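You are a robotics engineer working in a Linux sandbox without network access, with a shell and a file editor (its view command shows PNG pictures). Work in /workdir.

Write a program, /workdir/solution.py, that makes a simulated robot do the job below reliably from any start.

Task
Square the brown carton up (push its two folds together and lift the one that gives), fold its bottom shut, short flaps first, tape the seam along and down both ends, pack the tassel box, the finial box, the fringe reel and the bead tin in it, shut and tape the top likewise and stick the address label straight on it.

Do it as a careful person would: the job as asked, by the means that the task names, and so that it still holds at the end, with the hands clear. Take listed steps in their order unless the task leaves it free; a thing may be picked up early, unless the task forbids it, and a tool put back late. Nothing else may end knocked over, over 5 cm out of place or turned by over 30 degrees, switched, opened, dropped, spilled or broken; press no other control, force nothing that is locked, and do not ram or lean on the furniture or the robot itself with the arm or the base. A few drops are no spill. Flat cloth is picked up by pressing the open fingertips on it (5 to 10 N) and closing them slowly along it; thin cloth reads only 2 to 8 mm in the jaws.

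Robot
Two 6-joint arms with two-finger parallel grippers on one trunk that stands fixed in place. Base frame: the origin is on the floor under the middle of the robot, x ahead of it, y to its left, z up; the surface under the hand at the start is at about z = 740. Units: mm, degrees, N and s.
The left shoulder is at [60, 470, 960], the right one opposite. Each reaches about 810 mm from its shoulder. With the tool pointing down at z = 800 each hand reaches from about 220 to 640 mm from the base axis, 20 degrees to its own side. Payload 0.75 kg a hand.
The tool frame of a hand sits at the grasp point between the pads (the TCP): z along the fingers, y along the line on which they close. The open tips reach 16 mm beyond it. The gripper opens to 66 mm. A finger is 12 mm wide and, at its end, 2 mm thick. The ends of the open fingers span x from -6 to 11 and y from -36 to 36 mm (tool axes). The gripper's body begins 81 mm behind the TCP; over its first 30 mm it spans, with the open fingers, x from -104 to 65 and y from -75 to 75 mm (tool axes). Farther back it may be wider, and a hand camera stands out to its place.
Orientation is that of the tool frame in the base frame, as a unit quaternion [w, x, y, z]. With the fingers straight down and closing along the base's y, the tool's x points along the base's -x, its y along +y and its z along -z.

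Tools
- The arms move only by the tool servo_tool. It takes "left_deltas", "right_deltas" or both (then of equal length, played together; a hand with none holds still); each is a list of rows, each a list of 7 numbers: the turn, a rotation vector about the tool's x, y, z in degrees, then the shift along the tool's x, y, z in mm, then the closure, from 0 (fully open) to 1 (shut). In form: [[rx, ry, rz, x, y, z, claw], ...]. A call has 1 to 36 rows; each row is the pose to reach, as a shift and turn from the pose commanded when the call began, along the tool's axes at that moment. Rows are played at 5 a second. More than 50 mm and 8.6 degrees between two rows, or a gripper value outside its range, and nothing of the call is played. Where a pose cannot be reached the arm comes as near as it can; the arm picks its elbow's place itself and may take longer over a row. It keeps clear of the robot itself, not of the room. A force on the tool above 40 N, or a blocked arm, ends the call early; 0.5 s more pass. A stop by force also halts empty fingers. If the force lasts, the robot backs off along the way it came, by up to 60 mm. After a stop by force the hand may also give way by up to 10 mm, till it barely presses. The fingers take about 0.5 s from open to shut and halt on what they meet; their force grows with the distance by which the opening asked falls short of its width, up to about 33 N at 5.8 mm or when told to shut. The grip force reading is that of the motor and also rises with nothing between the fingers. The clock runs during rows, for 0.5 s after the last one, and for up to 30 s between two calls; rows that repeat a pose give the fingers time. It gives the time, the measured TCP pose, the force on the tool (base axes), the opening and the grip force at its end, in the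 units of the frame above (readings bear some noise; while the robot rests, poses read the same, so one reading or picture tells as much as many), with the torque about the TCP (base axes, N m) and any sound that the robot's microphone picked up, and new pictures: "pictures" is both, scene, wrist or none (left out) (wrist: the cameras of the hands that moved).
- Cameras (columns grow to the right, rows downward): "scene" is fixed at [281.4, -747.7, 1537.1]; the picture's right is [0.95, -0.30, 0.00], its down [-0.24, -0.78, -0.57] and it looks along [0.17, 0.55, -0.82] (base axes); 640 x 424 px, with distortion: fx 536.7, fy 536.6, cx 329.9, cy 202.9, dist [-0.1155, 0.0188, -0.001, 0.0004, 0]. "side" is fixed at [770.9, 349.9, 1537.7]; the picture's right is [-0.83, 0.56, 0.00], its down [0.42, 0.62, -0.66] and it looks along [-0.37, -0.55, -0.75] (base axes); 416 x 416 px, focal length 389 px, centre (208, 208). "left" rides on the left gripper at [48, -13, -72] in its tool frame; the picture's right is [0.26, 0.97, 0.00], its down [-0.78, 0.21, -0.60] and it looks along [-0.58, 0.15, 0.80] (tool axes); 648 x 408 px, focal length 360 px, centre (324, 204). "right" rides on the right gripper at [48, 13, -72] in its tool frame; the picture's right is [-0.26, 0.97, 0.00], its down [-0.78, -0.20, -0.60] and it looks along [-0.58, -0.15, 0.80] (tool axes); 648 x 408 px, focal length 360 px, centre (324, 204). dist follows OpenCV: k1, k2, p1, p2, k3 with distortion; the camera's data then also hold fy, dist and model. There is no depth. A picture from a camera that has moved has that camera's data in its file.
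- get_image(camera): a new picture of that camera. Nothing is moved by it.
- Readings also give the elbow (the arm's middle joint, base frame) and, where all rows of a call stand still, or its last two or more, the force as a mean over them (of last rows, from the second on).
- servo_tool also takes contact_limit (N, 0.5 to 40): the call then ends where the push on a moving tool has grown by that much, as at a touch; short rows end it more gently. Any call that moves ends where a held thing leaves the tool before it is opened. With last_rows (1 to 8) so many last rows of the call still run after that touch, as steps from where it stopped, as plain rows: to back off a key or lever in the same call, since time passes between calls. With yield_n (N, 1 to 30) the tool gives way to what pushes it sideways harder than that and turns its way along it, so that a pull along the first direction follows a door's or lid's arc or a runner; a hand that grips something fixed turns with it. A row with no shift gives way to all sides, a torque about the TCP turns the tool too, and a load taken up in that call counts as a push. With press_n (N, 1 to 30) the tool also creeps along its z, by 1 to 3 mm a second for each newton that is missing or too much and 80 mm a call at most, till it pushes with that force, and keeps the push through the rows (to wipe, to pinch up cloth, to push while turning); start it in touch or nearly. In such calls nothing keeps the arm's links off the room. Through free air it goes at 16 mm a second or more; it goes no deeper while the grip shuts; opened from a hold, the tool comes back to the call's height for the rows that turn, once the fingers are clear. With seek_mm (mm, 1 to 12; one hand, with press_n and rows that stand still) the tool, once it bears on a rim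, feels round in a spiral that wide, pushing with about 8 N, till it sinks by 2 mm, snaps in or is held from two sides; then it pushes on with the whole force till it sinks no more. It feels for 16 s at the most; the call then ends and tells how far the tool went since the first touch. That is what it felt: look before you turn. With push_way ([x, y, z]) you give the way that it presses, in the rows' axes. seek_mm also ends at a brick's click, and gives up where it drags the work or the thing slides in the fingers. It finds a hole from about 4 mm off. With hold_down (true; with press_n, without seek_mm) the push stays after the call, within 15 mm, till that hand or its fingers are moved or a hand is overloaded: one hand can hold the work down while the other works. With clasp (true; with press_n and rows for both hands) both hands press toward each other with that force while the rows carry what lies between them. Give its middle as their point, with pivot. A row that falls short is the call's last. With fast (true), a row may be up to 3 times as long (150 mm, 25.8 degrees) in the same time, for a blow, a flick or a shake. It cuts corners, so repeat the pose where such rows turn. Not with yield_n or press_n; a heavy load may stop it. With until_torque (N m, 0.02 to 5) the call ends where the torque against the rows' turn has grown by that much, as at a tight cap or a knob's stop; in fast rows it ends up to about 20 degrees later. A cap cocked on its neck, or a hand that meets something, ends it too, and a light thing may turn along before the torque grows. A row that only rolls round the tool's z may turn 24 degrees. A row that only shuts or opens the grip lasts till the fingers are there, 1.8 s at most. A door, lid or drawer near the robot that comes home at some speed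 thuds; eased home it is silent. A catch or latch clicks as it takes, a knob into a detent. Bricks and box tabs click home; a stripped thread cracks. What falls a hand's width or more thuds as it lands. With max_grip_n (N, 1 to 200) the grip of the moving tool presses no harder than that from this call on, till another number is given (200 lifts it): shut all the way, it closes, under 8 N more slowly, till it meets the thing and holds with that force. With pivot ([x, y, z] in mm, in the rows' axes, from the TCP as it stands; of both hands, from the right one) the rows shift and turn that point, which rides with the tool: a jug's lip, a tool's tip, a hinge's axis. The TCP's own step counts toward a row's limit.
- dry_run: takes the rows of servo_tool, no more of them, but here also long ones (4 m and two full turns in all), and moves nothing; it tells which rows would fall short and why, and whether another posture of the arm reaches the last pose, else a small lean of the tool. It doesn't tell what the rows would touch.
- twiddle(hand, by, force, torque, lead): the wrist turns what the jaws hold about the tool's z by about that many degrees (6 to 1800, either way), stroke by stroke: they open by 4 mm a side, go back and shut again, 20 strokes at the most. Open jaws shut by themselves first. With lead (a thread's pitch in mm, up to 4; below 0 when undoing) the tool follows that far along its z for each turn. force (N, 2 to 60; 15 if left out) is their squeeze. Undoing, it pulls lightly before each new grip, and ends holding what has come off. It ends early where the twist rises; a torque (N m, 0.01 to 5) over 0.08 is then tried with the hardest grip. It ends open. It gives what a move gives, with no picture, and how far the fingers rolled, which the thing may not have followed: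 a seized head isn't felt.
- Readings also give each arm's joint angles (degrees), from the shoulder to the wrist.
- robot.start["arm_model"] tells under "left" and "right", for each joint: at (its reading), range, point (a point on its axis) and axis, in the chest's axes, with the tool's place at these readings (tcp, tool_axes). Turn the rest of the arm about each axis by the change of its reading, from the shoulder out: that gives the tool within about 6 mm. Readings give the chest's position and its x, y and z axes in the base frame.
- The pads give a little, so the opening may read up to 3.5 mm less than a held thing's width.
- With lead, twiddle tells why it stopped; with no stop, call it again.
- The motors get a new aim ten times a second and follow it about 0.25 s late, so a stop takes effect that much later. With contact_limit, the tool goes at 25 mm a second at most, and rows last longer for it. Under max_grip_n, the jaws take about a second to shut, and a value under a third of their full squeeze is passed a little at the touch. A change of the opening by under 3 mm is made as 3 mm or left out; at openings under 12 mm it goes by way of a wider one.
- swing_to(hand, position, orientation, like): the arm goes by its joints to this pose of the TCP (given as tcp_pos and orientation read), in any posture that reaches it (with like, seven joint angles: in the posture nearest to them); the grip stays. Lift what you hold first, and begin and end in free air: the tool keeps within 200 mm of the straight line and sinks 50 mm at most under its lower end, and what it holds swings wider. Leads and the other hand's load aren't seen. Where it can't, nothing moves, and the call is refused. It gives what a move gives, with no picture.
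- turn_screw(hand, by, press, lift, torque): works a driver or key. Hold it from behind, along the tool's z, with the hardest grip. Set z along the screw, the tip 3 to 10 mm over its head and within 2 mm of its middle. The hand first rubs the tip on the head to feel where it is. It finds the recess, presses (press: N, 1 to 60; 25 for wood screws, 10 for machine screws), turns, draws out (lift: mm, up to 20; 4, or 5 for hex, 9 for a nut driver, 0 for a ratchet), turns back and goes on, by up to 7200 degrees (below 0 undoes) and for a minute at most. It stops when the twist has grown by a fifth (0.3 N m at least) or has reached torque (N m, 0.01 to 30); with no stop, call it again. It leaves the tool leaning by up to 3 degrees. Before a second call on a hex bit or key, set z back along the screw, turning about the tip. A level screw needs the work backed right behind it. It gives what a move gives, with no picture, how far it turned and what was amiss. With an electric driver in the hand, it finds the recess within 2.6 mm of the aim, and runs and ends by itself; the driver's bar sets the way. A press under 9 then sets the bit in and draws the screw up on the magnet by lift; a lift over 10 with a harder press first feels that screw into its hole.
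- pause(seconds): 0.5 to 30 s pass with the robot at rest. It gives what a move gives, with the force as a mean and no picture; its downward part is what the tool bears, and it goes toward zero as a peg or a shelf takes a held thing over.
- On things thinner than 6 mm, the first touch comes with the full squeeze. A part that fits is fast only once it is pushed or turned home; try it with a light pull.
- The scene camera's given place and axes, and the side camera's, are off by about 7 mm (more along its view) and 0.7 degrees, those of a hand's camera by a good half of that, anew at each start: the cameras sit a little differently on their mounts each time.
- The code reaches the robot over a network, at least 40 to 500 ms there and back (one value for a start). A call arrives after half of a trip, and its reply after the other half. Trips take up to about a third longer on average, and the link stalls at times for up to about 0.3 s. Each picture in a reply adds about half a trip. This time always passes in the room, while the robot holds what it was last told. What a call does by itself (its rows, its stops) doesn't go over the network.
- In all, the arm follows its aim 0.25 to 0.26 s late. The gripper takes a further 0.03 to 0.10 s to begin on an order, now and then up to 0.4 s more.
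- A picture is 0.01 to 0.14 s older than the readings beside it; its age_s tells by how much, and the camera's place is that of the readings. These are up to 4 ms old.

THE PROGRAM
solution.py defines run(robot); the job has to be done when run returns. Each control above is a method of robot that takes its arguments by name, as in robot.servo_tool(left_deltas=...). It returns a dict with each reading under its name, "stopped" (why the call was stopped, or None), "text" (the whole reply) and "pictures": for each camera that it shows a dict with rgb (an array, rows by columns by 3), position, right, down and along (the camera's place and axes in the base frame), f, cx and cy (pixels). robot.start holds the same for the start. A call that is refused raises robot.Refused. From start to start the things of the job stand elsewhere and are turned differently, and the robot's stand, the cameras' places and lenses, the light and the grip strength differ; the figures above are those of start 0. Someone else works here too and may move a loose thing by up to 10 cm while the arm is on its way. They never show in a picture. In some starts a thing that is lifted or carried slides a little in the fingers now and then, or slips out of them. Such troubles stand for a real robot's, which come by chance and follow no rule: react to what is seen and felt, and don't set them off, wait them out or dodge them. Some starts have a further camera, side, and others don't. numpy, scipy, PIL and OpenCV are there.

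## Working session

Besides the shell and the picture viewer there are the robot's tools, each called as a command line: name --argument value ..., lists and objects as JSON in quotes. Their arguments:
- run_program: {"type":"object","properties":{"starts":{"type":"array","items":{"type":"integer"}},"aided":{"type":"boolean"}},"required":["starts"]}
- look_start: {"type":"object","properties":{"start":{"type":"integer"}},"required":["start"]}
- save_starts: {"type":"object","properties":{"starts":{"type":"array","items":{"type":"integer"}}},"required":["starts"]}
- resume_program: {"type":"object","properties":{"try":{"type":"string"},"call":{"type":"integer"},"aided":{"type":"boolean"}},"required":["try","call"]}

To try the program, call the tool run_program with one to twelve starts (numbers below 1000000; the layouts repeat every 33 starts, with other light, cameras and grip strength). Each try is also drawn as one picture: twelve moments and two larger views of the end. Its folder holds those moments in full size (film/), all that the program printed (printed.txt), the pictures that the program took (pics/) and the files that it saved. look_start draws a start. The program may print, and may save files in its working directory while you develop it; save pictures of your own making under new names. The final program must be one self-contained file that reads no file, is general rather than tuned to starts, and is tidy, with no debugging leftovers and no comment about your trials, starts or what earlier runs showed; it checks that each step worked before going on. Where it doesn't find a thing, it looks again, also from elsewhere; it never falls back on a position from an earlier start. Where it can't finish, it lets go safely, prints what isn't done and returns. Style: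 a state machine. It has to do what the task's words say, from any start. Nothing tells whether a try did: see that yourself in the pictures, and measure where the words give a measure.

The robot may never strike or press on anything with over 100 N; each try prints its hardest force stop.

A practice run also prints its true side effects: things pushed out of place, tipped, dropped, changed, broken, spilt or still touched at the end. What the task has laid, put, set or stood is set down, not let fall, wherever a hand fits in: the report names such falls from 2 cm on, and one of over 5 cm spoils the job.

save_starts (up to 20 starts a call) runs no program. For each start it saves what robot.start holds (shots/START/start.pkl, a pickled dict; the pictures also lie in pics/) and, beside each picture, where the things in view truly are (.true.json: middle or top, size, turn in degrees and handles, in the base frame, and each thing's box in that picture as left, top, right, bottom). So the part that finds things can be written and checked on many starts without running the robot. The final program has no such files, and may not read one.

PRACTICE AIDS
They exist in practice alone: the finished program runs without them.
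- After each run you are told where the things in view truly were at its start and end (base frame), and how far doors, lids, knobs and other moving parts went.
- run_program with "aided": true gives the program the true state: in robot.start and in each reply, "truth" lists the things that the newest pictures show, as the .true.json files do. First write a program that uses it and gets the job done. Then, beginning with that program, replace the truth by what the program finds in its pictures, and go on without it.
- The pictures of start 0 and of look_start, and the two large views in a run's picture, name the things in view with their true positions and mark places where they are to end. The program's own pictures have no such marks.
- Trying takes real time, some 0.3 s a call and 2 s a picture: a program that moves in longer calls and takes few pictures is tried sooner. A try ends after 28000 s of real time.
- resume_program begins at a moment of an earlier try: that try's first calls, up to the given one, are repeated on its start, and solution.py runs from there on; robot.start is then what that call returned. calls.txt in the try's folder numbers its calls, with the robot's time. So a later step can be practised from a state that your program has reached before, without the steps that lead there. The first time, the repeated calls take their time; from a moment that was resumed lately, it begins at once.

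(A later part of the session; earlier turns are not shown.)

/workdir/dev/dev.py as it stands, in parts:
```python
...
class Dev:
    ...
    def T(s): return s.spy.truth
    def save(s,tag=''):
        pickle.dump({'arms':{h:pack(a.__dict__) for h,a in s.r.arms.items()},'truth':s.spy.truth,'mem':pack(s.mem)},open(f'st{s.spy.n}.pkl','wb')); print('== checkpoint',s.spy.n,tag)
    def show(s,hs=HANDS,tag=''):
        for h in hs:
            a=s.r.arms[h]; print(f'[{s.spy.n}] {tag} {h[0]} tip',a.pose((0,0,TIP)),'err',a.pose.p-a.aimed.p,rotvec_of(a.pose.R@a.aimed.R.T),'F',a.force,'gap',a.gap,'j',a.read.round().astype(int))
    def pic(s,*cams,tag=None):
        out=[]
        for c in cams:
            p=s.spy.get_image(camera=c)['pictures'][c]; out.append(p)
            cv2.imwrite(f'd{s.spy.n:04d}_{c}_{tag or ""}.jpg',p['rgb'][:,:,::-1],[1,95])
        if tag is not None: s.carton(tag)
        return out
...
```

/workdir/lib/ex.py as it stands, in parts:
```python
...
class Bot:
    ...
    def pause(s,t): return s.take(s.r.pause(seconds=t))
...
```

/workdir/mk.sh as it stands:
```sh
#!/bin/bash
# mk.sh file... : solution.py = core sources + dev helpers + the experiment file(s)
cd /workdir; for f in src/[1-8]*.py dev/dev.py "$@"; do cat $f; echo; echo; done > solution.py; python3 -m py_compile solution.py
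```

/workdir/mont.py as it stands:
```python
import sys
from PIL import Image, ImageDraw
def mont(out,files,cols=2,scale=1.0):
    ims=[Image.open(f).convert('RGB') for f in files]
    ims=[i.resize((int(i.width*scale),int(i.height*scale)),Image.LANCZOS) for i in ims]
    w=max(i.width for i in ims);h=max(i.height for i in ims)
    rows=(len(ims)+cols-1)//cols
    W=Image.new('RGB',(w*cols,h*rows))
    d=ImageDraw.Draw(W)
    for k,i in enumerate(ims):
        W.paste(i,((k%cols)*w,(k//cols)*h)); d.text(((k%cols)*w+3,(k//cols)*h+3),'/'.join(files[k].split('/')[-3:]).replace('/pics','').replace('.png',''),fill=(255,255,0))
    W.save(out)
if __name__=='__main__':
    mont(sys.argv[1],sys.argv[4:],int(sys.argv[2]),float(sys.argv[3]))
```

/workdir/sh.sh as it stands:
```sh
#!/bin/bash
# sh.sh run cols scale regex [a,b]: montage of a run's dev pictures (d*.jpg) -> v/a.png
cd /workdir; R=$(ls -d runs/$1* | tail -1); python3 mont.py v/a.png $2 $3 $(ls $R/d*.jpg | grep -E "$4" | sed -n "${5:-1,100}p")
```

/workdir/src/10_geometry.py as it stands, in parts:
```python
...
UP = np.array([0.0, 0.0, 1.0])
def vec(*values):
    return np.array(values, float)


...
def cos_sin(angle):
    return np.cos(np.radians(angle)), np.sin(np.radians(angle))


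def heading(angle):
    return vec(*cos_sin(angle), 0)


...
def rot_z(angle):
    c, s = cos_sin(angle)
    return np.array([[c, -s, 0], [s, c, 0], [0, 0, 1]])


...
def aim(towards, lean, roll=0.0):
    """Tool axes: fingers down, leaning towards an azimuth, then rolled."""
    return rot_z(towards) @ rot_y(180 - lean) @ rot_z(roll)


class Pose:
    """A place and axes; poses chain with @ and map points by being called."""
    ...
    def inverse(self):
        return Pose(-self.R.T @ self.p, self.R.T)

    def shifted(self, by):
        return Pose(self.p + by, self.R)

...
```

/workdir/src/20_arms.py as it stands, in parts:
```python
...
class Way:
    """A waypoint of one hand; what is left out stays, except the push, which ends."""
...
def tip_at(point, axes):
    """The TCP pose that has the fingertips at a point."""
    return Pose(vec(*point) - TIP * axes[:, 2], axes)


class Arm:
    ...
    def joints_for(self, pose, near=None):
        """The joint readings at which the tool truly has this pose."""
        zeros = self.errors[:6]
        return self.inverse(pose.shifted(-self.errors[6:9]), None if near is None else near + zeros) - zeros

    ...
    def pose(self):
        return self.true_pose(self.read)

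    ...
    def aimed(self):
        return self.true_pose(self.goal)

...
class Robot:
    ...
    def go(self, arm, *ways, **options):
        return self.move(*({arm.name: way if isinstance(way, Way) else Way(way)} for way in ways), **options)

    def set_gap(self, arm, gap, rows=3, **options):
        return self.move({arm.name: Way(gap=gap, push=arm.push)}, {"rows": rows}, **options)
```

View /workdir/v/a.png

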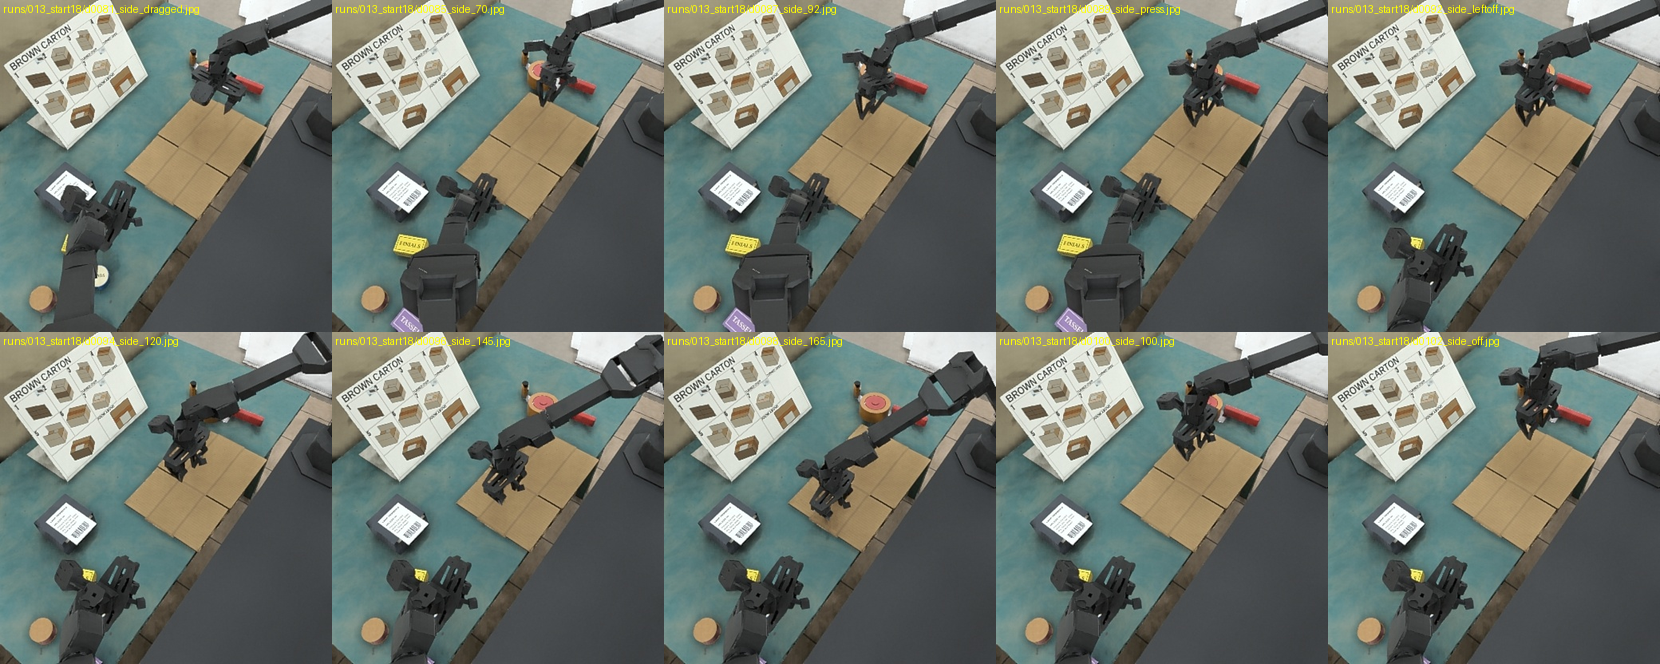

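```bash
cd /workdir
cat > dev/e2.py <<'EOF'
def frame(d):
    i=d.T['brown carton inside']; C=Pose(vec(*i['top'])*vec(1,1,0),rot_z(i['yaw']+90)); return Pose(C((45,0,0)),C.R)
def run(robot):
    d=Dev(robot,state=(13,83)); r=d.r; L,R=r.left,r.right
    C=frame(d); A=C.yaw
    def at(t,k=8,z=0,lean=25):
        RR=aim(90+A,lean,90); low=C((0,-120-170*np.cos(np.radians(t))+k,738+170*np.sin(np.radians(t))+z))
        return tip_at(low+RR[:,1]*30*np.sign(RR[2,1]),RR)
    r.go(R,at(2,-15,60),at(2,-15,5),at(2,8,5),speed=60); d.show(); d.save()
    def arc(th0,th1,**k):
        r.go(R,*[at(t,**k) for t in np.linspace(th0,th1,5)[1:]]); d.show(); d.pic('side',tag=str(th1)); d.save()
    arc(2,15,k=10,z=5)
    arc(15,40,k=10,z=3)
    if d.T['brown carton left wall']['now']<10: return
    arc(40,70,k=10);arc(70,92,k=12,z=-4)
    r.go(R,Way(at(92,8,-10,10),push=(0,0,-10))); d.show(); d.pic('side','scene',tag='press')
    r.go(L,L.aimed.shifted(vec(-30,60,20)),L.aimed.shifted(vec(-80,200,160))); d.pic('side',tag='leftoff'); d.save()
    for t0,t1 in((92,120),(120,145),(145,165)):
        r.go(R,*[Way(at(t,8,3,3),push=(0,0,-10)) for t in np.linspace(t0,t1,5)[1:]]); d.show(['right']); d.pic('side',tag=str(t1)); d.save()
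    r.go(R,*[Way(at(t,8,6,3)) for t in np.linspace(165,100,8)[1:]]); d.pic('side',tag='100')
    r.go(R,R.aimed.shifted(vec(0,-40,50)),speed=75); d.pic('side',tag='off'); d.save()
EOF
./mk.sh dev/e2.py
```

```text
(no output)
```

resume_program --try "013_start18" --call 83 --aided true

```text
start 18: the program crashed; ended at 245 s after 17 calls; force stops 1, the hardest at 40 N; side effects: order right is still touched; picture: runs/014_start18/film.png
truly, at the start (base frame, mm): brown carton middle [435.0, -115.0, 742.0], turned -90.0 degrees; tassel box middle [305.0, 103.0, 755.0], turned 164.0 degrees; brown carton inside top [390.0, -115.0, 828.0], turned -90.0 degrees; finial box middle [437.0, 223.0, 757.0], turned -154.0 degrees; fringe reel middle [431.0, 52.0, 759.0], turned 13.0 degrees; bead tin middle [343.0, 252.0, 757.0], turned -142.0 degrees; address label middle [540.0, 130.0, 815.0], turned -90.0 degrees; brown carton front bottom flap middle [341.0, -115.0, 742.0], turned to 0.0 degrees (shut 90.0, open 0.0); brown carton left wall middle [435.0, -80.0, 749.0], turned to 2.0 degrees (shut 90.0, open 0.0); brown carton left bottom flap middle [345.0, -80.0, 749.0], turned to 0.0 degrees (shut 90.0, open 0.0); brown carton back wall middle [435.0, -285.0, 752.0], turned to 178.0 degrees (shut 90.0, open 0.0); brown carton back bottom flap middle [341.0, -285.0, 752.0], turned to 0.0 degrees (shut 90.0, open 0.0); brown carton left top flap middle [525.0, -80.0, 749.0], turned to 0.0 degrees (shut 90.0, open 0.0); brown carton front top flap middle [529.0, -115.0, 742.0], turned to 0.0 degrees (shut 90.0, open 0.0); brown carton back top flap middle [529.0, -285.0, 752.0], turned to 0.0 degrees (shut 90.0, open 0.0); label feeder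 middle [566.0, 130.0, 777.0], turned -90.0 degrees
truly, at the end (base frame, mm): tassel box middle [300.0, 361.0, 755.0], turned -180.0 degrees; brown carton inside top [330.0, -124.0, 828.0], turned -90.0 degrees; finial box middle [437.0, 223.0, 757.0], turned -154.0 degrees; fringe reel middle [416.0, 369.0, 759.0], turned 60.0 degrees; bead tin middle [343.0, 252.0, 757.0], turned -142.0 degrees; address label middle [540.0, 130.0, 815.0], turned -90.0 degrees; brown carton back wall middle [374.0, -4.0, 865.0], turned to 45.0 degrees (shut 90.0, open 0.0); brown carton right wall middle [375.0, -185.0, 805.0], turned to 135.0 degrees (shut 90.0, open 0.0); brown carton back top flap middle [468.0, -4.0, 865.0], turned to 0.0 degrees (shut 90.0, open 0.0); brown carton back bottom flap middle [281.0, -4.0, 865.0], turned to 0.0 degrees (shut 90.0, open 0.0); brown carton right top flap middle [465.0, -185.0, 805.0], turned to 0.0 degrees (shut 90.0, open 0.0); brown carton right bottom flap middle [285.0, -186.0, 805.0], turned to 0.3 degrees (shut 90.0, open 0.0); brown carton front bottom flap middle [281.0, -125.0, 742.0], turned to 0.1 degrees (shut 90.0, open 0.0); brown carton left bottom flap middle [284.0, 57.0, 803.0], turned to 0.2 degrees (shut 90.0, open 0.0); brown carton left wall middle [374.0, 57.0, 802.0], turned to 135.0 degrees (shut 90.0, open 0.0); brown carton left top flap middle [464.0, 58.0, 802.0], turned to -0.0 degrees (shut 90.0, open 0.0)
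truly, parts that move: brown carton front bottom flap turns from 90 (shut) to 0 (open) degrees: 0 at the start, 0 to 0.1 on the way, 0.1 at the end; brown carton left wall turns from 90 (shut) to 0 (open) degrees: 2 at the start, 2 to 135 on the way, 135 at the end; brown carton left bottom flap turns from 90 (shut) to 0 (open) degrees: 0 at the start, 0 to 0.9 on the way, 0.2 at the end; brown carton back wall turns from 90 (shut) to 0 (open) degrees: 178 at the start, 45 to 178 on the way, 45 at the end; brown carton back bottom flap turns from 90 (shut) to 0 (open) degrees: 0 at the start, 0 to 0 on the way, 0 at the end; brown carton left top flap turns from 90 (shut) to 0 (open) degrees: 0 at the start, 0 to 0 on the way, -0 at the end; brown carton front top flap turns from 90 (shut) to 0 (open) degrees: 0 at the start, 0 to 0.7 on the way, 0.3 at the end; brown carton back top flap turns from 90 (shut) to 0 (open) degrees: 0 at the start, 0 to 0 on the way, 0 at the end
 743.0] -91.0 0 in [318.0, -145.0, 830.0] -91.0 bb=0 bt=0 bw=107 lb=0 lt=0 lw=73 rb=0 rt=0 rw=73
== checkpoint 90 
[91]  l tip [360.1 -19.7 744.7] err [5.8 2.9 0.7] [ 0.2 -0.3  0. ] F [-2.1  7.   3.4] gap 0.0 j [50 45 91 64 24 -1]
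[91]  r tip [ 365.1 -231.1  912. ] err [ 4.4 -9.2 -4.4] [-1.1  0.3 -0.7] F [ -6.2 -10.4  -1.2] gap 60.7 j [ 28   3 117  26  50  14]
[92] 92 F [366.0, -181.0, 748.0] -91.0 1 in [321.0, -181.0, 835.0] -91.0 bb=0 bt=0 bw=72 lb=0 lt=0 lw=108 rb=0 rt=0 rw=108
== checkpoint 92 
[93]  l tip [359.  -19.9 743.7] err [ 4.8  2.6 -0.2] [ 0.3 -0.2 -0.1] F [-2.1  5.5  1. ] gap 0.0 j [50 45 91 64 24 -1]
[93]  r tip [ 362.6 -224.9  900.5] err [ 1.9 -1.6 -2.6] [-0.   0.  -0.6] F [-4.8 -5.2  4.1] gap 60.1 j [ 36   7 111   9  55  33]
[95] press F [363.0, -196.0, 747.0] -91.0 2 in [321.0, -181.0, 835.0] -91.0 bb=0 bt=0 bw=63 fb=0 lb=0 lt=0 lw=117 rb=0 rt=0 rw=117
[97] leftoff F [362.0, -195.0, 742.0] -91.0 0 in [321.0, -181.0, 835.0] -91.0 bb=0 bt=0 bw=66 fb=0 ft=0 lb=0 lw=114 rb=0 rt=0 rw=114
== checkpoint 97 
[98]  r tip [ 360.9 -147.   880.3] err [-0.9 -2.8 -9.5] [-1.2  0.9  0. ] F [-7.6 -8.2  0.4] gap 60.1 j [47 21 94  1 63 48]
[99] 120 F [361.0, -159.0, 742.0] -91.0 0 in [317.0, -159.0, 828.0] -91.0 bb=0 bt=0 bw=51 fb=0 ft=0 lw=129 rb=0 rt=0 rw=129
== checkpoint 99 
   ! 100 servo_tool ['stopped in row 4 (right hand): the force on the tool passed its limit at 40 N (the readings are from after the stop); the commanded pose is now the measured one']
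Traceback (most recent call last):
  File "solution.py", line 412, in run
    r.go(R,*[Way(at(t,8,3,3),push=(0,0,-10)) for t in np.linspace(t0,t1,5)[1:]]); d.show(['right']); d.pic('side',tag=str(t1)); d.save()
    ~~~~^^^^^^^^^^^^^^^^^^^^^^^^^^^^^^^^^^^^^^^^^^^^^^^^^^^^^^^^^^^^^^^^^^^^^^^^
  File "solution.py", line 325, in go
    return self.move(*({arm.name: way if isinstance(way, Way) else Way(way)} for way in ways), **options)
           ~~~~~~~~~^^^^^^^^^^^^^^^^^^^^^^^^^^^^^^^^^^^^^^^^^^^^^^^^^^^^^^^^^^^^^^^^^^^^^^^^^^^^^^^^^^^^^
  File "solution.py", line 320, in move
    raise Trouble(reply["stopped"])
<run_path>.Trouble: stopped in row 4 (right hand): the force on the tool passed its limit at 40 N (the readings are from after the stop); the commanded pose is now the measured one
```

```bash
cd /workdir && cat runs/014*/printed.txt | cut -c1-170 | head -12; ./sh.sh 014 6 0.7 'side'
```

```text
[84]  l tip [356.  -22.7 745.8] err [ 1.9 -0.1  1.8] [ 0.1 -0.3 -0.4] F [-3.3  5.9  3.5] gap 0.0 j [51 44 91 64 24 -1]
[84]  r tip [ 357.4 -405.4  760.4] err [-0.2 -3.9 -1.2] [-0.1  0.2 -0.5] F [ 3.2 -5.1  1.2] gap 60.5 j [ -5  20 134  44  35 -41]
== checkpoint 84 
[85]  l tip [356.9 -22.2 745.8] err [2.7 0.4 1.8] [ 0.1 -0.3 -0.3] F [-3.5  6.4  4.3] gap 0.0 j [51 44 91 64 24 -1]
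[85]  r tip [ 357.5 -399.7  798.3] err [-0.2 -5.8 -1.3] [-0.4  0.1 -0.7] F [-1.7 -4.6 -6.5] gap 60.5 j [ -3  12 134  38  40 -32]
[86] 15 F [362.0, -144.0, 742.0] -91.0 0 in [317.0, -143.0, 829.0] -91.0 bb=0 bt=0 bw=164 lb=0 lt=0 lw=16 rb=0 rt=0 rw=16
== checkpoint 86 
[87]  l tip [356.6 -21.8 744.7] err [2.5 0.8 0.7] [ 0.2 -0.3 -0.4] F [-3.4  5.4  3.2] gap 0.0 j [51 45 91 64 24 -1]
[87]  r tip [ 359.  -362.4  862.1] err [ 0.7 -2.5 -0.8] [-0.4  0.  -0.3] F [-1.  -2.  -6.2] gap 60.3 j [  4   2 130  32  49 -16]
[88] 40 F [362.0, -144.0, 742.0] -91.0 0 in [318.0, -144.0, 829.0] -91.0 bb=0 bt=0 bw=138 lb=0 lt=0 lw=42 rb=0 rt=0 rw=42
== checkpoint 88 
[89]  l tip [356.6 -21.8 744.7] err [2.5 0.8 0.7] [ 0.2 -0.3 -0.4] F [-2.3  5.   2.5] gap 0.0 j [51 45 91 64 24 -1]
```

View /workdir/v/a.png

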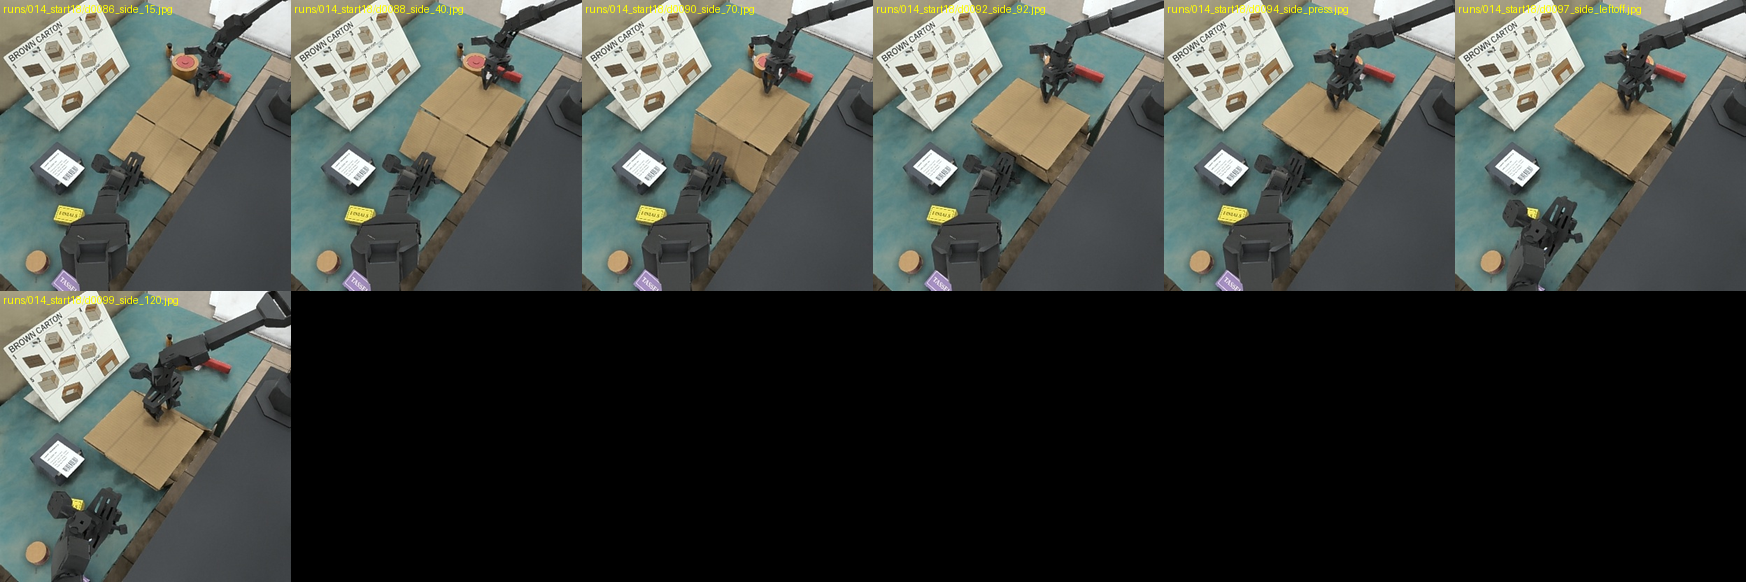

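```bash
cd /workdir
cat > dev/e2.py <<'EOF'
def run(robot):
    d=Dev(robot,state=(14,99)); r=d.r; L,R=r.left,r.right
    r.go(R,Way(R.aimed.shifted(vec(0,15,-18)),push=(0,0,-10))); d.show(['right']); d.pic('side',tag='135')
    for i in range(4):
        r.go(R,Way(R.aimed.shifted(vec(0,-20,14)))); d.show(['right']); d.pic('side',tag='back')
    r.go(R,R.aimed.shifted(vec(0,-40,50)),speed=75); d.pic('side',tag='off'); d.save()
    d.spy.pause(seconds=20); d.pic('side',tag='later')
EOF
./mk.sh dev/e2.py
```

```text
(no output)
```

resume_program --try "014_start18" --call 99 --aided true

```text
start 18: the program ran to its end; ended at 271 s after 14 calls; force stops 0; side effects: none; picture: runs/015_start18/film.png
truly, at the start (base frame, mm): brown carton middle [435.0, -115.0, 742.0], turned -90.0 degrees; tassel box middle [305.0, 103.0, 755.0], turned 164.0 degrees; brown carton inside top [390.0, -115.0, 828.0], turned -90.0 degrees; finial box middle [437.0, 223.0, 757.0], turned -154.0 degrees; fringe reel middle [431.0, 52.0, 759.0], turned 13.0 degrees; bead tin middle [343.0, 252.0, 757.0], turned -142.0 degrees; address label middle [540.0, 130.0, 815.0], turned -90.0 degrees; brown carton front bottom flap middle [341.0, -115.0, 742.0], turned to 0.0 degrees (shut 90.0, open 0.0); brown carton left wall middle [435.0, -80.0, 749.0], turned to 2.0 degrees (shut 90.0, open 0.0); brown carton left bottom flap middle [345.0, -80.0, 749.0], turned to 0.0 degrees (shut 90.0, open 0.0); brown carton back wall middle [435.0, -285.0, 752.0], turned to 178.0 degrees (shut 90.0, open 0.0); brown carton back bottom flap middle [341.0, -285.0, 752.0], turned to 0.0 degrees (shut 90.0, open 0.0); brown carton left top flap middle [525.0, -80.0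, 749.0], turned to 0.0 degrees (shut 90.0, open 0.0); brown carton front top flap middle [529.0, -115.0, 742.0], turned to 0.0 degrees (shut 90.0, open 0.0); brown carton back top flap middle [529.0, -285.0, 752.0], turned to 0.0 degrees (shut 90.0, open 0.0); label feeder middle [566.0, 130.0, 777.0], turned -90.0 degrees
truly, at the end (base frame, mm): brown carton middle [361.0, -154.0, 742.0], turned -91.0 degrees; tassel box middle [300.0, 361.0, 755.0], turned -180.0 degrees; finial box middle [437.0, 223.0, 757.0], turned -154.0 degrees; fringe reel middle [416.0, 369.0, 759.0], turned 60.0 degrees; bead tin middle [343.0, 252.0, 757.0], turned -142.0 degrees; address label middle [540.0, 130.0, 815.0], turned -90.0 degrees; brown carton back wall middle [360.0, -199.0, 909.0], turned to 105.6 degrees (shut 90.0, open 0.0); brown carton back top flap middle [454.0, -201.0, 909.0], turned to 0.0 degrees (shut 90.0, open 0.0); brown carton back bottom flap middle [266.0, -198.0, 909.0], turned to 0.0 degrees (shut 90.0, open 0.0); brown carton right wall middle [358.0, -298.0, 825.0], turned to 74.4 degrees (shut 90.0, open 0.0); brown carton right top flap middle [448.0, -300.0, 825.0], turned to 0.0 degrees (shut 90.0, open 0.0); brown carton right bottom flap middle [268.0, -296.0, 825.0], turned to 0.3 degrees (shut 90.0, open 0.0); brown carton left wall middle [363.0, -55.0, 826.0], turned to 74.4 degrees (shut 90.0, open 0.0); brown carton left bottom flap middle [273.0, -53.0, 826.0], turned to 0.2 degrees (shut 90.0, open 0.0); brown carton left top flap middle [453.0, -56.0, 826.0], turned to -0.0 degrees (shut 90.0, open 0.0); brown carton front bottom flap middle [267.0, -152.0, 742.0], turned to 0.1 degrees (shut 90.0, open 0.0)
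truly, parts that move: brown carton front bottom flap turns from 90 (shut) to 0 (open) degrees: 0 at the start, 0 to 0.1 on the way, 0.1 at the end; brown carton left wall turns from 90 (shut) to 0 (open) degrees: 2 at the start, 2 to 135 on the way, 74.4 at the end; brown carton left bottom flap turns from 90 (shut) to 0 (open) degrees: 0 at the start, 0 to 0.2 on the way, 0.2 at the end; brown carton back wall turns from 90 (shut) to 0 (open) degrees: 178 at the start, 45 to 178 on the way, 105.6 at the end; brown carton back bottom flap turns from 90 (shut) to 0 (open) degrees: 0 at the start, 0 to 0 on the way, 0 at the end; brown carton left top flap turns from 90 (shut) to 0 (open) degrees: 0 at the start, 0 to 0 on the way, -0 at the end; brown carton front top flap turns from 90 (shut) to 0 (open) degrees: 0 at the start, 0 to 0.3 on the way, 0.3 at the end; brown carton back top flap turns from 90 (shut) to 0 (open) degrees: 0 at the start, 0 to 0 on the way, 0 at the end
[100]  r tip [ 362.4 -132.2  867.7] err [ 0.5 -3.2 -4.1] [-0.9  0.4 -0.2] F [-7.  -9.4  6.9] gap 60.1 j [48 23 92  1 61 50]
[101] 135 F [361.0, -159.0, 742.0] -91.0 0 in [317.0, -158.0, 828.0] -91.0 bb=0 bt=0 bw=45 fb=0 ft=0 lw=135 rb=0 rt=0 rw=135
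[102]  r tip [ 363.3 -147.5  885.1] err [ 1.3  1.4 -0.7] [-0.1  0.1 -0. ] F [ 7.   8.2 -1.1] gap 60.1 j [47 20 94  1 62 48]
[103] back F [362.0, -158.0, 742.0] -91.0 0 in [317.0, -157.0, 828.0] -91.0 bb=0 bt=0 bw=54 fb=0 ft=0 lw=126 rb=0 rt=0 rw=126
[104]  r tip [ 362.3 -167.8  899.5] err [ 0.3  1.  -0.2] [-0.   0.3 -0.1] F [ 7.5  7.3 -1.1] gap 60.1 j [45 16 97  2 63 46]
[105] back F [361.0, -155.0, 742.0] -91.0 0 in [317.0, -154.0, 828.0] -91.0 bb=0 bt=0 bw=63 fb=0 ft=0 lb=0 lt=-0 lw=117 rb=0
[106]  r tip [ 363.7 -186.9  913.4] err [ 1.7  1.9 -0.3] [ 0.1 -0.1  0. ] F [ 7.   7.8 -0.9] gap 60.1 j [43 13 99  2 64 44]
[107] back F [361.0, -154.0, 742.0] -91.0 0 in [316.0, -153.0, 828.0] -91.0 bb=0 bt=0 bw=74 fb=0 ft=0 lb=0 lt=-0 lw=106 rb=0
[108]  r tip [ 362.3 -206.9  928.3] err [0.3 1.9 0.5] [0.2 0.  0. ] F [ 8.   7.9 -0.5] gap 60.1 j [ 41   9 101   2  66  42]
[109] back F [361.0, -154.0, 742.0] -91.0 0 in [316.0, -153.0, 828.0] -91.0 bb=0 bt=0 bw=98 fb=0 ft=0 lb=0 lt=-0 lw=82 rb=0
[111] off F [361.0, -154.0, 742.0] -91.0 0 in [316.0, -153.0, 828.0] -91.0 bb=0 bt=0 bw=106 fb=0 ft=0 lb=0 lt=-0 lw=74 rb=0
== checkpoint 111 
[113] later F [361.0, -154.0, 742.0] -91.0 0 in [316.0, -153.0, 828.0] -91.0 bb=0 bt=0 bw=106 fb=0 ft=0 lb=0 lt=-0 lw=74 rb=0
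```

```bash
cd /workdir
cat > dev/e2.py <<'EOF'
def run(robot):
    d=Dev(robot,state=(13,81)); r=d.r; L,R=r.left,r.right
EOF
ls runs/013*/st*.pkl
cat > dev/e2.py <<'EOF'
def run(robot):
    d=Dev(robot,state=(13,83)); r=d.r; L,R=r.left,r.right
    r.go(L,L.aimed.shifted(vec(-30,60,20)),L.aimed.shifted(vec(-80,250,200)))
    r.go(R,R.aimed.shifted(vec(0,0,80)))
    for p,a in (((470,-533,900),aim(5,20,0)),((580,-575,850),aim(0,25,0)),((560,-450,850),aim(-60,30,0))):
        r.go(R,Way(R.joints_for(Pose(p,a)),gap=66)); d.pic('right')
    g=d.T['red tape gun']; print(g); G=Pose(g['centre'],rot_z(g['yaw']))
    grip=G@Pose((-70,-17,-5),aim(0,0))
    r.go(R,Way(R.joints_for(grip.shifted(vec(0,0,90))))); d.pic('right'); d.save()
    r.go(R,grip,speed=80); r.set_gap(R,0,5); d.show(['right']); d.pic('right'); d.save()
    for h in (10,20,70):
        r.go(R,R.aimed.shifted(vec(0,0,h)),speed=60); d.show(['right']); d.pic('right'); print(d.T['red tape gun'])
    d.pic('scene','side'); d.save()
EOF
./mk.sh dev/e2.py
```

```text
runs/013_start18/st102.pkl
runs/013_start18/st83.pkl
runs/013_start18/st85.pkl
runs/013_start18/st87.pkl
runs/013_start18/st92.pkl
runs/013_start18/st94.pkl
runs/013_start18/st96.pkl
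runs/013_start18/st98.pkl
```

resume_program --try "013_start18" --call 83 --aided true

```text
start 18: the program ran to its end; ended at 251 s after 21 calls; force stops 0; side effects: order gun is still touched; picture: runs/016_start18/film.png
truly, at the start (base frame, mm): brown carton middle [435.0, -115.0, 742.0], turned -90.0 degrees; tassel box middle [305.0, 103.0, 755.0], turned 164.0 degrees; brown carton inside top [390.0, -115.0, 828.0], turned -90.0 degrees; finial box middle [437.0, 223.0, 757.0], turned -154.0 degrees; fringe reel middle [431.0, 52.0, 759.0], turned 13.0 degrees; bead tin middle [343.0, 252.0, 757.0], turned -142.0 degrees; address label middle [540.0, 130.0, 815.0], turned -90.0 degrees; brown carton front bottom flap middle [341.0, -115.0, 742.0], turned to 0.0 degrees (shut 90.0, open 0.0); brown carton left wall middle [435.0, -80.0, 749.0], turned to 2.0 degrees (shut 90.0, open 0.0); brown carton left bottom flap middle [345.0, -80.0, 749.0], turned to 0.0 degrees (shut 90.0, open 0.0); brown carton back wall middle [435.0, -285.0, 752.0], turned to 178.0 degrees (shut 90.0, open 0.0); brown carton back bottom flap middle [341.0, -285.0, 752.0], turned to 0.0 degrees (shut 90.0, open 0.0); brown carton left top flap middle [525.0, -80.0, 749.0], turned to 0.0 degrees (shut 90.0, open 0.0); brown carton front top flap middle [529.0, -115.0, 742.0], turned to 0.0 degrees (shut 90.0, open 0.0); brown carton back top flap middle [529.0, -285.0, 752.0], turned to 0.0 degrees (shut 90.0, open 0.0); label feeder middle [566.0, 130.0, 777.0], turned -90.0 degrees
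truly, at the end (base frame, mm): brown carton middle [362.0, -147.0, 742.0], turned -91.0 degrees; tassel box middle [300.0, 361.0, 755.0], turned -180.0 degrees; brown carton inside top [317.0, -146.0, 828.0], turned -91.0 degrees; finial box middle [437.0, 223.0, 757.0], turned -154.0 degrees; fringe reel middle [416.0, 369.0, 759.0], turned 60.0 degrees; bead tin middle [343.0, 252.0, 757.0], turned -142.0 degrees; address label middle [540.0, 130.0, 815.0], turned -90.0 degrees; red tape gun middle [457.0, -531.0, 830.0], turned 5.0 degrees; brown carton right wall middle [359.0, -352.0, 746.0], turned to 3.0 degrees (shut 90.0, open 0.0); brown carton right top flap middle [449.0, -353.0, 746.0], turned to 0.0 degrees (shut 90.0, open 0.0); brown carton back wall middle [359.0, -316.0, 755.0], turned to 177.0 degrees (shut 90.0, open 0.0); brown carton back top flap middle [453.0, -318.0, 755.0], turned to 0.0 degrees (shut 90.0, open 0.0); brown carton back bottom flap middle [265.0, -315.0, 755.0], turned to 0.0 degrees (shut 90.0, open 0.0); label feeder middle [566.0, 130.0, 777.0], turned -90.0 degrees; brown carton left bottom flap middle [273.0, -110.0, 750.0], turned to 0.2 degrees (shut 90.0, open 0.0); brown carton left wall middle [362.0, -111.0, 750.0], turned to 3.0 degrees (shut 90.0, open 0.0)
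truly, parts that move: brown carton front bottom flap turns from 90 (shut) to 0 (open) degrees: 0 at the start, 0 to 0.1 on the way, 0.1 at the end; brown carton left wall turns from 90 (shut) to 0 (open) degrees: 2 at the start, 2 to 3 on the way, 3 at the end; brown carton left bottom flap turns from 90 (shut) to 0 (open) degrees: 0 at the start, 0 to 0.2 on the way, 0.2 at the end; brown carton back wall turns from 90 (shut) to 0 (open) degrees: 178 at the start, 177 to 178 on the way, 177 at the end; brown carton back bottom flap turns from 90 (shut) to 0 (open) degrees: 0 at the start, 0 to 0 on the way, 0 at the end; brown carton left top flap turns from 90 (shut) to 0 (open) degrees: 0 at the start, 0 to 0 on the way, 0 at the end; brown carton front top flap turns from 90 (shut) to 0 (open) degrees: 0 at the start, 0 to 0.3 on the way, 0.3 at the end; brown carton back top flap turns from 90 (shut) to 0 (open) degrees: 0 at the start, 0 to 0 on the way, 0 at the end
{'name': 'red tape gun', 'centre': [459.0, -533.0, 769.0], 'size': [307.0, 125.0, 58.0], 'yaw': 5.0, 'tilt': 0, 'foot_top_z': [740.0, 798.0], 'handles': [[367.0, -558.0, 769.0]]}
== checkpoint 93 
[95]  r tip [ 388.4 -555.4  745.8] err [-2.2  0.6 -2.2] [0.2 0.4 0.2] F [-2.5  1.   3. ] gap 21.8 j [-14  23 124  -1  31 -19]
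== checkpoint 96 
[97]  r tip [ 386.9 -555.   752.8] err [-3.6  0.9 -5.2] [0.3 0.8 0.2] F [ 5.1 -0.7 -9.6] gap 21.8 j [-14  22 124  -1  33 -19]
{'name': 'red tape gun', 'centre': [458.0, -531.0, 773.0], 'size': [307.0, 125.0, 58.0], 'yaw': 4.0, 'tilt': 2, 'foot_top_z': [738.0, 809.0], 'handles': [[366.0, -555.0, 777.0]]}
[99]  r tip [ 386.5 -555.1  773.8] err [-3.9  0.8 -4.2] [0.3 1.1 0.3] F [ -1.1   0.4 -10. ] gap 21.8 j [-14  19 124  -1  37 -19]
{'name': 'red tape gun', 'centre': [459.0, -530.0, 786.0], 'size': [307.0, 125.0, 58.0], 'yaw': 5.0, 'tilt': 8, 'foot_top_z': [734.0, 838.0], 'handles': [[368.0, -555.0, 799.0]]}
[101]  r tip [ 387.8 -556.1  842.7] err [-2.7 -0.1 -5.3] [0.1 0.9 0. ] F [ -0.5   0.  -10.2] gap 21.8 j [-14   9 121  -1  50 -19]
{'name': 'red tape gun', 'centre': [457.0, -531.0, 830.0], 'size': [307.0, 125.0, 58.0], 'yaw': 5.0, 'tilt': 27, 'foot_top_z': [733.0, 927.0], 'handles': [[376.0, -556.0, 873.0]]}
== checkpoint 104
```

```bash
cd /workdir && ./sh.sh 016 3 1 '.' 1,9
```

```text
(no output)
```

View /workdir/v/a.png

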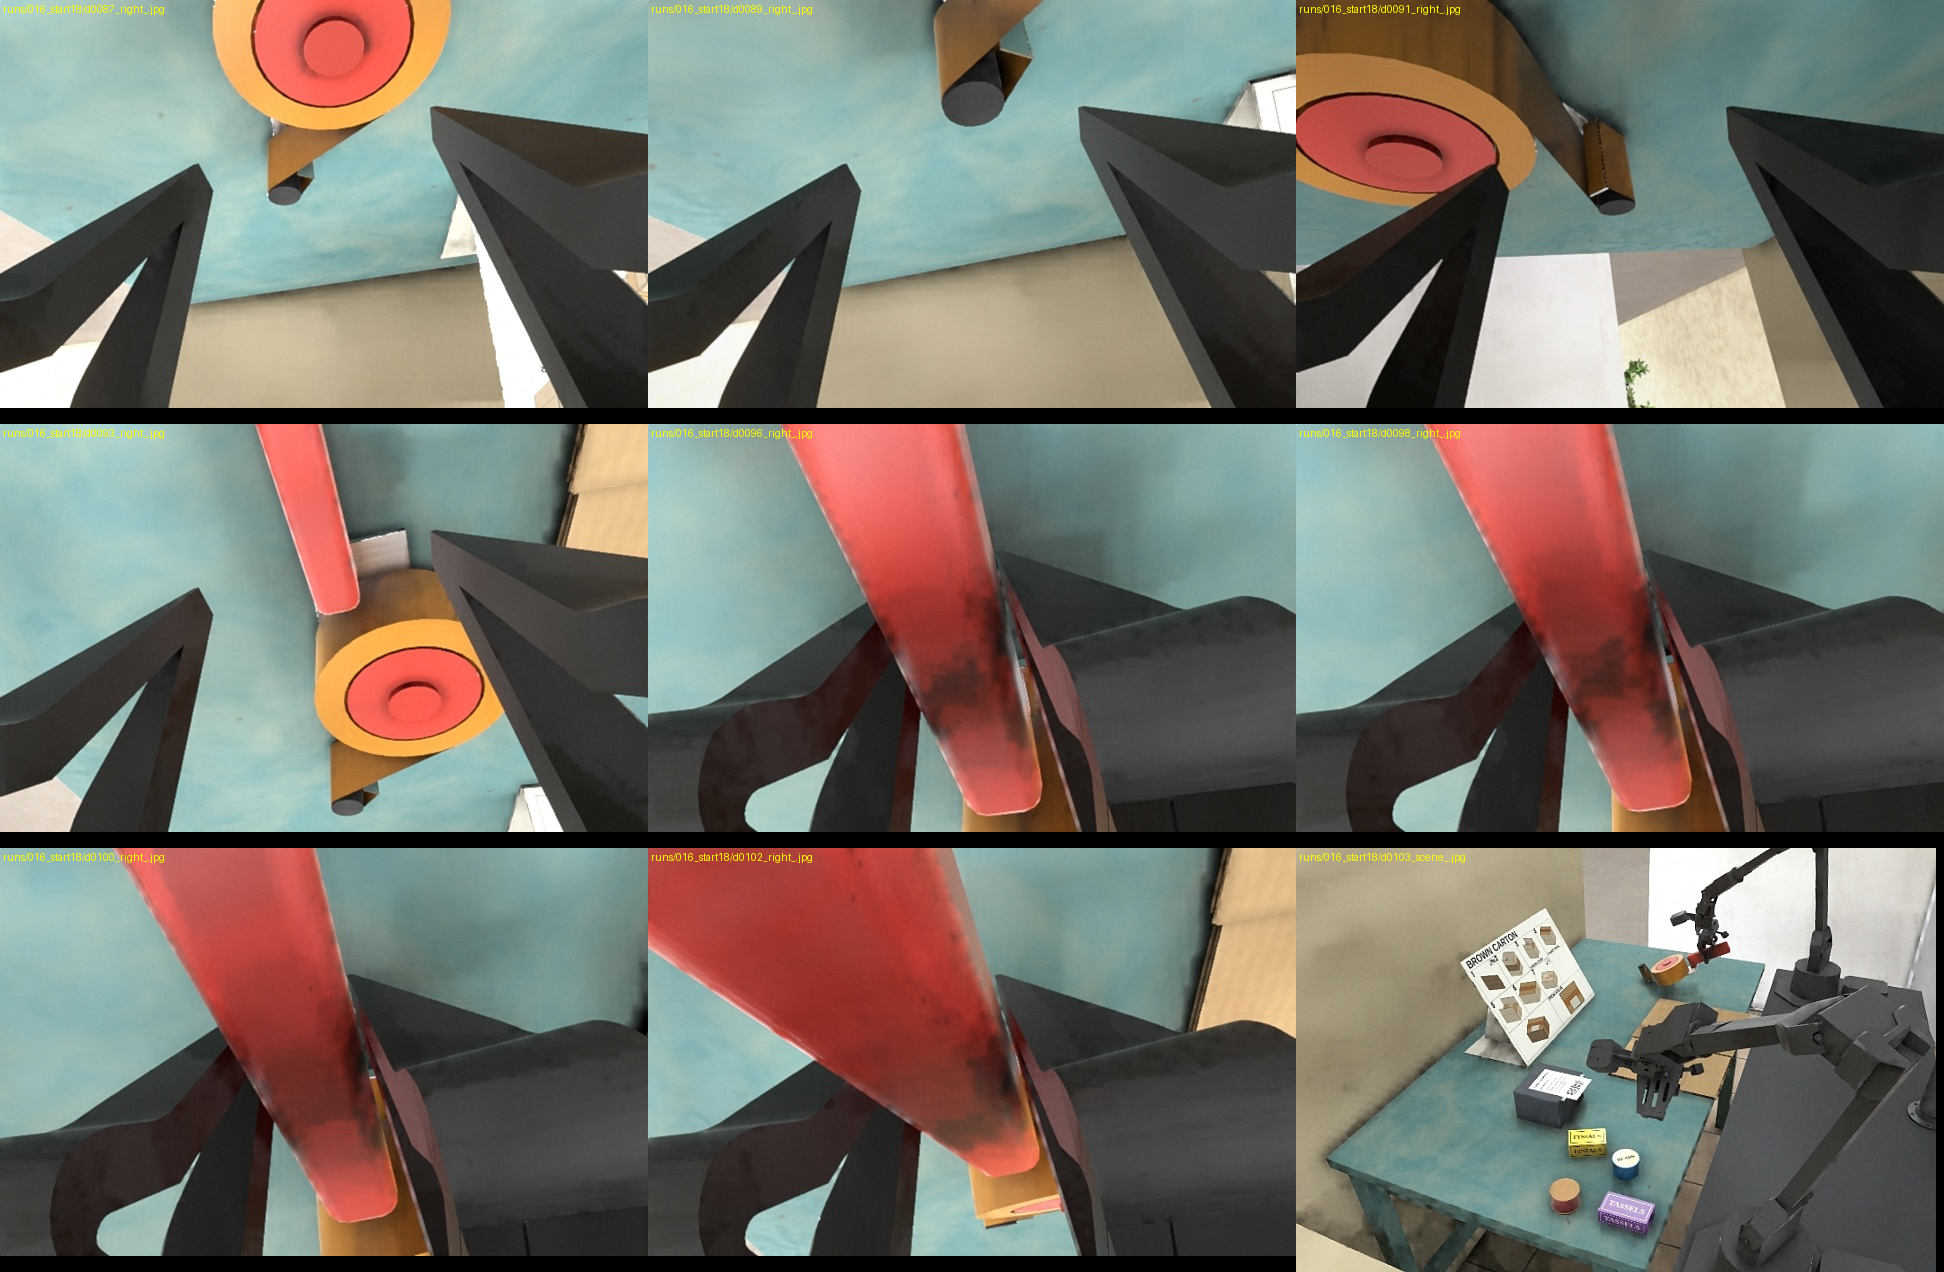

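```bash
cd /workdir
cat > dev/e2.py <<'EOF'
def gun(d):
    g=d.T['red tape gun']; return {k:g[k] for k in ('centre','yaw','tilt','handles')}
def run(robot):
    d=Dev(robot,state=(16,93)); r=d.r; L,R=r.left,r.right
    G=Pose((459,-533,769),rot_z(5))
    grip=G@tip_at((-40,-17,-12),aim(0,12))
    r.go(R,grip.shifted(vec(-15,0,70)),grip,speed=80); r.set_gap(R,0,5); d.show(['right']); print(d.spy.last['right_grip_force']); d.pic('right'); d.save()
    for h in (10,20,40):
        r.go(R,R.aimed.shifted(vec(0,0,h)),speed=60); d.show(['right']); d.pic('right'); print(gun(d))
    d.save()
    d.spy.pause(seconds=10); d.pic('scene','side'); print(gun(d))
EOF
./mk.sh dev/e2.py
```

```text
(no output)
```

resume_program --try "016_start18" --call 93 --aided true

```text
start 18: the program ran to its end; ended at 262 s after 12 calls; force stops 0; side effects: order gun is still touched; picture: runs/017_start18/film.png
truly, at the start (base frame, mm): brown carton middle [435.0, -115.0, 742.0], turned -90.0 degrees; tassel box middle [305.0, 103.0, 755.0], turned 164.0 degrees; brown carton inside top [390.0, -115.0, 828.0], turned -90.0 degrees; finial box middle [437.0, 223.0, 757.0], turned -154.0 degrees; fringe reel middle [431.0, 52.0, 759.0], turned 13.0 degrees; bead tin middle [343.0, 252.0, 757.0], turned -142.0 degrees; address label middle [540.0, 130.0, 815.0], turned -90.0 degrees; brown carton front bottom flap middle [341.0, -115.0, 742.0], turned to 0.0 degrees (shut 90.0, open 0.0); brown carton left wall middle [435.0, -80.0, 749.0], turned to 2.0 degrees (shut 90.0, open 0.0); brown carton left bottom flap middle [345.0, -80.0, 749.0], turned to 0.0 degrees (shut 90.0, open 0.0); brown carton back wall middle [435.0, -285.0, 752.0], turned to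 178.0 degrees (shut 90.0, open 0.0); brown carton back bottom flap middle [341.0, -285.0, 752.0], turned to 0.0 degrees (shut 90.0, open 0.0); brown carton left top flap middle [525.0, -80.0, 749.0], turned to 0.0 degrees (shut 90.0, open 0.0); brown carton front top flap middle [529.0, -115.0, 742.0], turned to 0.0 degrees (shut 90.0, open 0.0); brown carton back top flap middle [529.0, -285.0, 752.0], turned to 0.0 degrees (shut 90.0, open 0.0); label feeder middle [566.0, 130.0, 777.0], turned -90.0 degrees
truly, at the end (base frame, mm): brown carton middle [362.0, -147.0, 742.0], turned -91.0 degrees; tassel box middle [300.0, 361.0, 755.0], turned -180.0 degrees; brown carton inside top [317.0, -146.0, 828.0], turned -91.0 degrees; finial box middle [437.0, 223.0, 757.0], turned -154.0 degrees; fringe reel middle [416.0, 369.0, 759.0], turned 60.0 degrees; bead tin middle [343.0, 252.0, 757.0], turned -142.0 degrees; address label middle [540.0, 130.0, 815.0], turned -90.0 degrees; red tape gun middle [457.0, -530.0, 835.0], turned 5.0 degrees; brown carton right top flap middle [449.0, -353.0, 746.0], turned to 0.0 degrees (shut 90.0, open 0.0); brown carton back top flap middle [453.0, -318.0, 755.0], turned to 0.0 degrees (shut 90.0, open 0.0); brown carton back wall middle [359.0, -316.0, 755.0], turned to 177.0 degrees (shut 90.0, open 0.0); brown carton back bottom flap middle [265.0, -315.0, 755.0], turned to 0.0 degrees (shut 90.0, open 0.0); label feeder middle [566.0, 130.0, 777.0], turned -90.0 degrees; brown carton left bottom flap middle [273.0, -110.0, 750.0], turned to 0.2 degrees (shut 90.0, open 0.0); brown carton left wall middle [362.0, -111.0, 750.0], turned to 3.0 degrees (shut 90.0, open 0.0); brown carton front top flap middle [456.0, -148.0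, 742.0], turned to 0.3 degrees (shut 90.0, open 0.0)
truly, parts that move: brown carton front bottom flap turns from 90 (shut) to 0 (open) degrees: 0 at the start, 0 to 0.1 on the way, 0.1 at the end; brown carton left wall turns from 90 (shut) to 0 (open) degrees: 2 at the start, 2 to 3 on the way, 3 at the end; brown carton left bottom flap turns from 90 (shut) to 0 (open) degrees: 0 at the start, 0 to 0.2 on the way, 0.2 at the end; brown carton back wall turns from 90 (shut) to 0 (open) degrees: 178 at the start, 177 to 178 on the way, 177 at the end; brown carton back bottom flap turns from 90 (shut) to 0 (open) degrees: 0 at the start, 0 to 0 on the way, 0 at the end; brown carton left top flap turns from 90 (shut) to 0 (open) degrees: 0 at the start, 0 to 0 on the way, 0 at the end; brown carton front top flap turns from 90 (shut) to 0 (open) degrees: 0 at the start, 0 to 0.3 on the way, 0.3 at the end; brown carton back top flap turns from 90 (shut) to 0 (open) degrees: 0 at the start, 0 to 0 on the way, 0 at the end
[95]  r tip [ 421.3 -552.   756.1] err [ 0.7  1.4 -0.9] [-0.   0.   0.1] F [-5.6 -0.2  6. ] gap 21.8 j [-15  21 127  11  19 -30]
33.0
== checkpoint 96 
[97]  r tip [ 416.8 -550.7  760.3] err [-3.5  2.6 -6.7] [0.3 1.2 0.3] F [ -0.7  -0.7 -12.1] gap 21.8 j [-15  20 127  10  22 -29]
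{'centre': [455.0, -529.0, 773.0], 'yaw': 5.0, 'tilt': 1, 'handles': [[363.0, -554.0, 775.0]]}
[99]  r tip [ 415.7 -551.6  781.1] err [-4.6  1.8 -5.8] [0.  1.3 0.1] F [ -0.4  -0.4 -12.3] gap 21.8 j [-15  16 127   8  25 -27]
{'centre': [454.0, -530.0, 793.0], 'yaw': 5.0, 'tilt': 2, 'handles': [[362.0, -555.0, 796.0]]}
[101]  r tip [ 415.9 -550.8  820.4] err [-4.4  2.6 -6.5] [0.1 1.3 0.4] F [ -0.2  -0.2 -11.1] gap 21.8 j [-15  10 126   6  33 -25]
{'centre': [454.0, -530.0, 832.0], 'yaw': 5.0, 'tilt': 2, 'handles': [[363.0, -555.0, 835.0]]}
== checkpoint 102 
{'centre': [457.0, -530.0, 835.0], 'yaw': 5.0, 'tilt': 2, 'handles': [[365.0, -556.0, 838.0]]}
```

```bash
cd /workdir
cat > dev/e2.py <<'EOF'
def gun(d):
    g=d.T['red tape gun']; return {k:g[k] for k in ('centre','yaw','tilt','handles')}
ROLLER=vec(141.5,-50.5,0)
def gun_at(p,az,phi):
    u=heading(az); c,s=cos_sin(phi); R=np.column_stack([-(c*u+s*UP),-s*u+c*UP,np.cross(UP,u)]); return Pose(vec(*p)-R@ROLLER,R)
def run(robot):
    d=Dev(robot,state=(17,102)); r=d.r; L,R=r.left,r.right
    grip=tip_at((-39,-17,-12),aim(0,12)); R.load=(4.5,grip.inverse()((10,0,0)))
    r.go(L,Way(L.joints_for(Pose((470,-60,900),aim(-100,45))),gap=66))
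    r.go(R,R.aimed.shifted(vec(0,0,120)))
    az=135; u=heading(az); p0=vec(440,-380,753.5+12)
    def at(s,h,phi=70): return gun_at(p0+s*u+h*UP,az,phi)@grip
    def rep(tag,*cams):
        G=R.pose@grip.inverse(); print(tag,'roller',G(ROLLER),'aim',(R.aimed@grip.inverse())(ROLLER),'F',R.force,'M',d.spy.last['right_moment'],'gap',R.gap)
        d.pic('side',*cams,tag=tag); print('   truth',gun(d),'pred',G.p,G((-94,-17,0)))
    r.go(R,Way(R.joints_for(at(0,100)))); r.go(R,at(0,20)); rep('above','left'); d.save()
    r.go(R,at(0,3),speed=40); rep('near')
    r.go(R,Way(at(0,0),push=(0,0,-4)),speed=40); rep('press','left'); d.save()
    for s in (30,80,130):
        r.go(R,Way(at(s,0),push=(0,0,-4)),speed=50); rep(f's{s}','left')
    d.save()
    r.go(R,at(150,40),speed=50); rep('lift','left','scene'); d.save()
EOF
./mk.sh dev/e2.py
```

```text
(no output)
```

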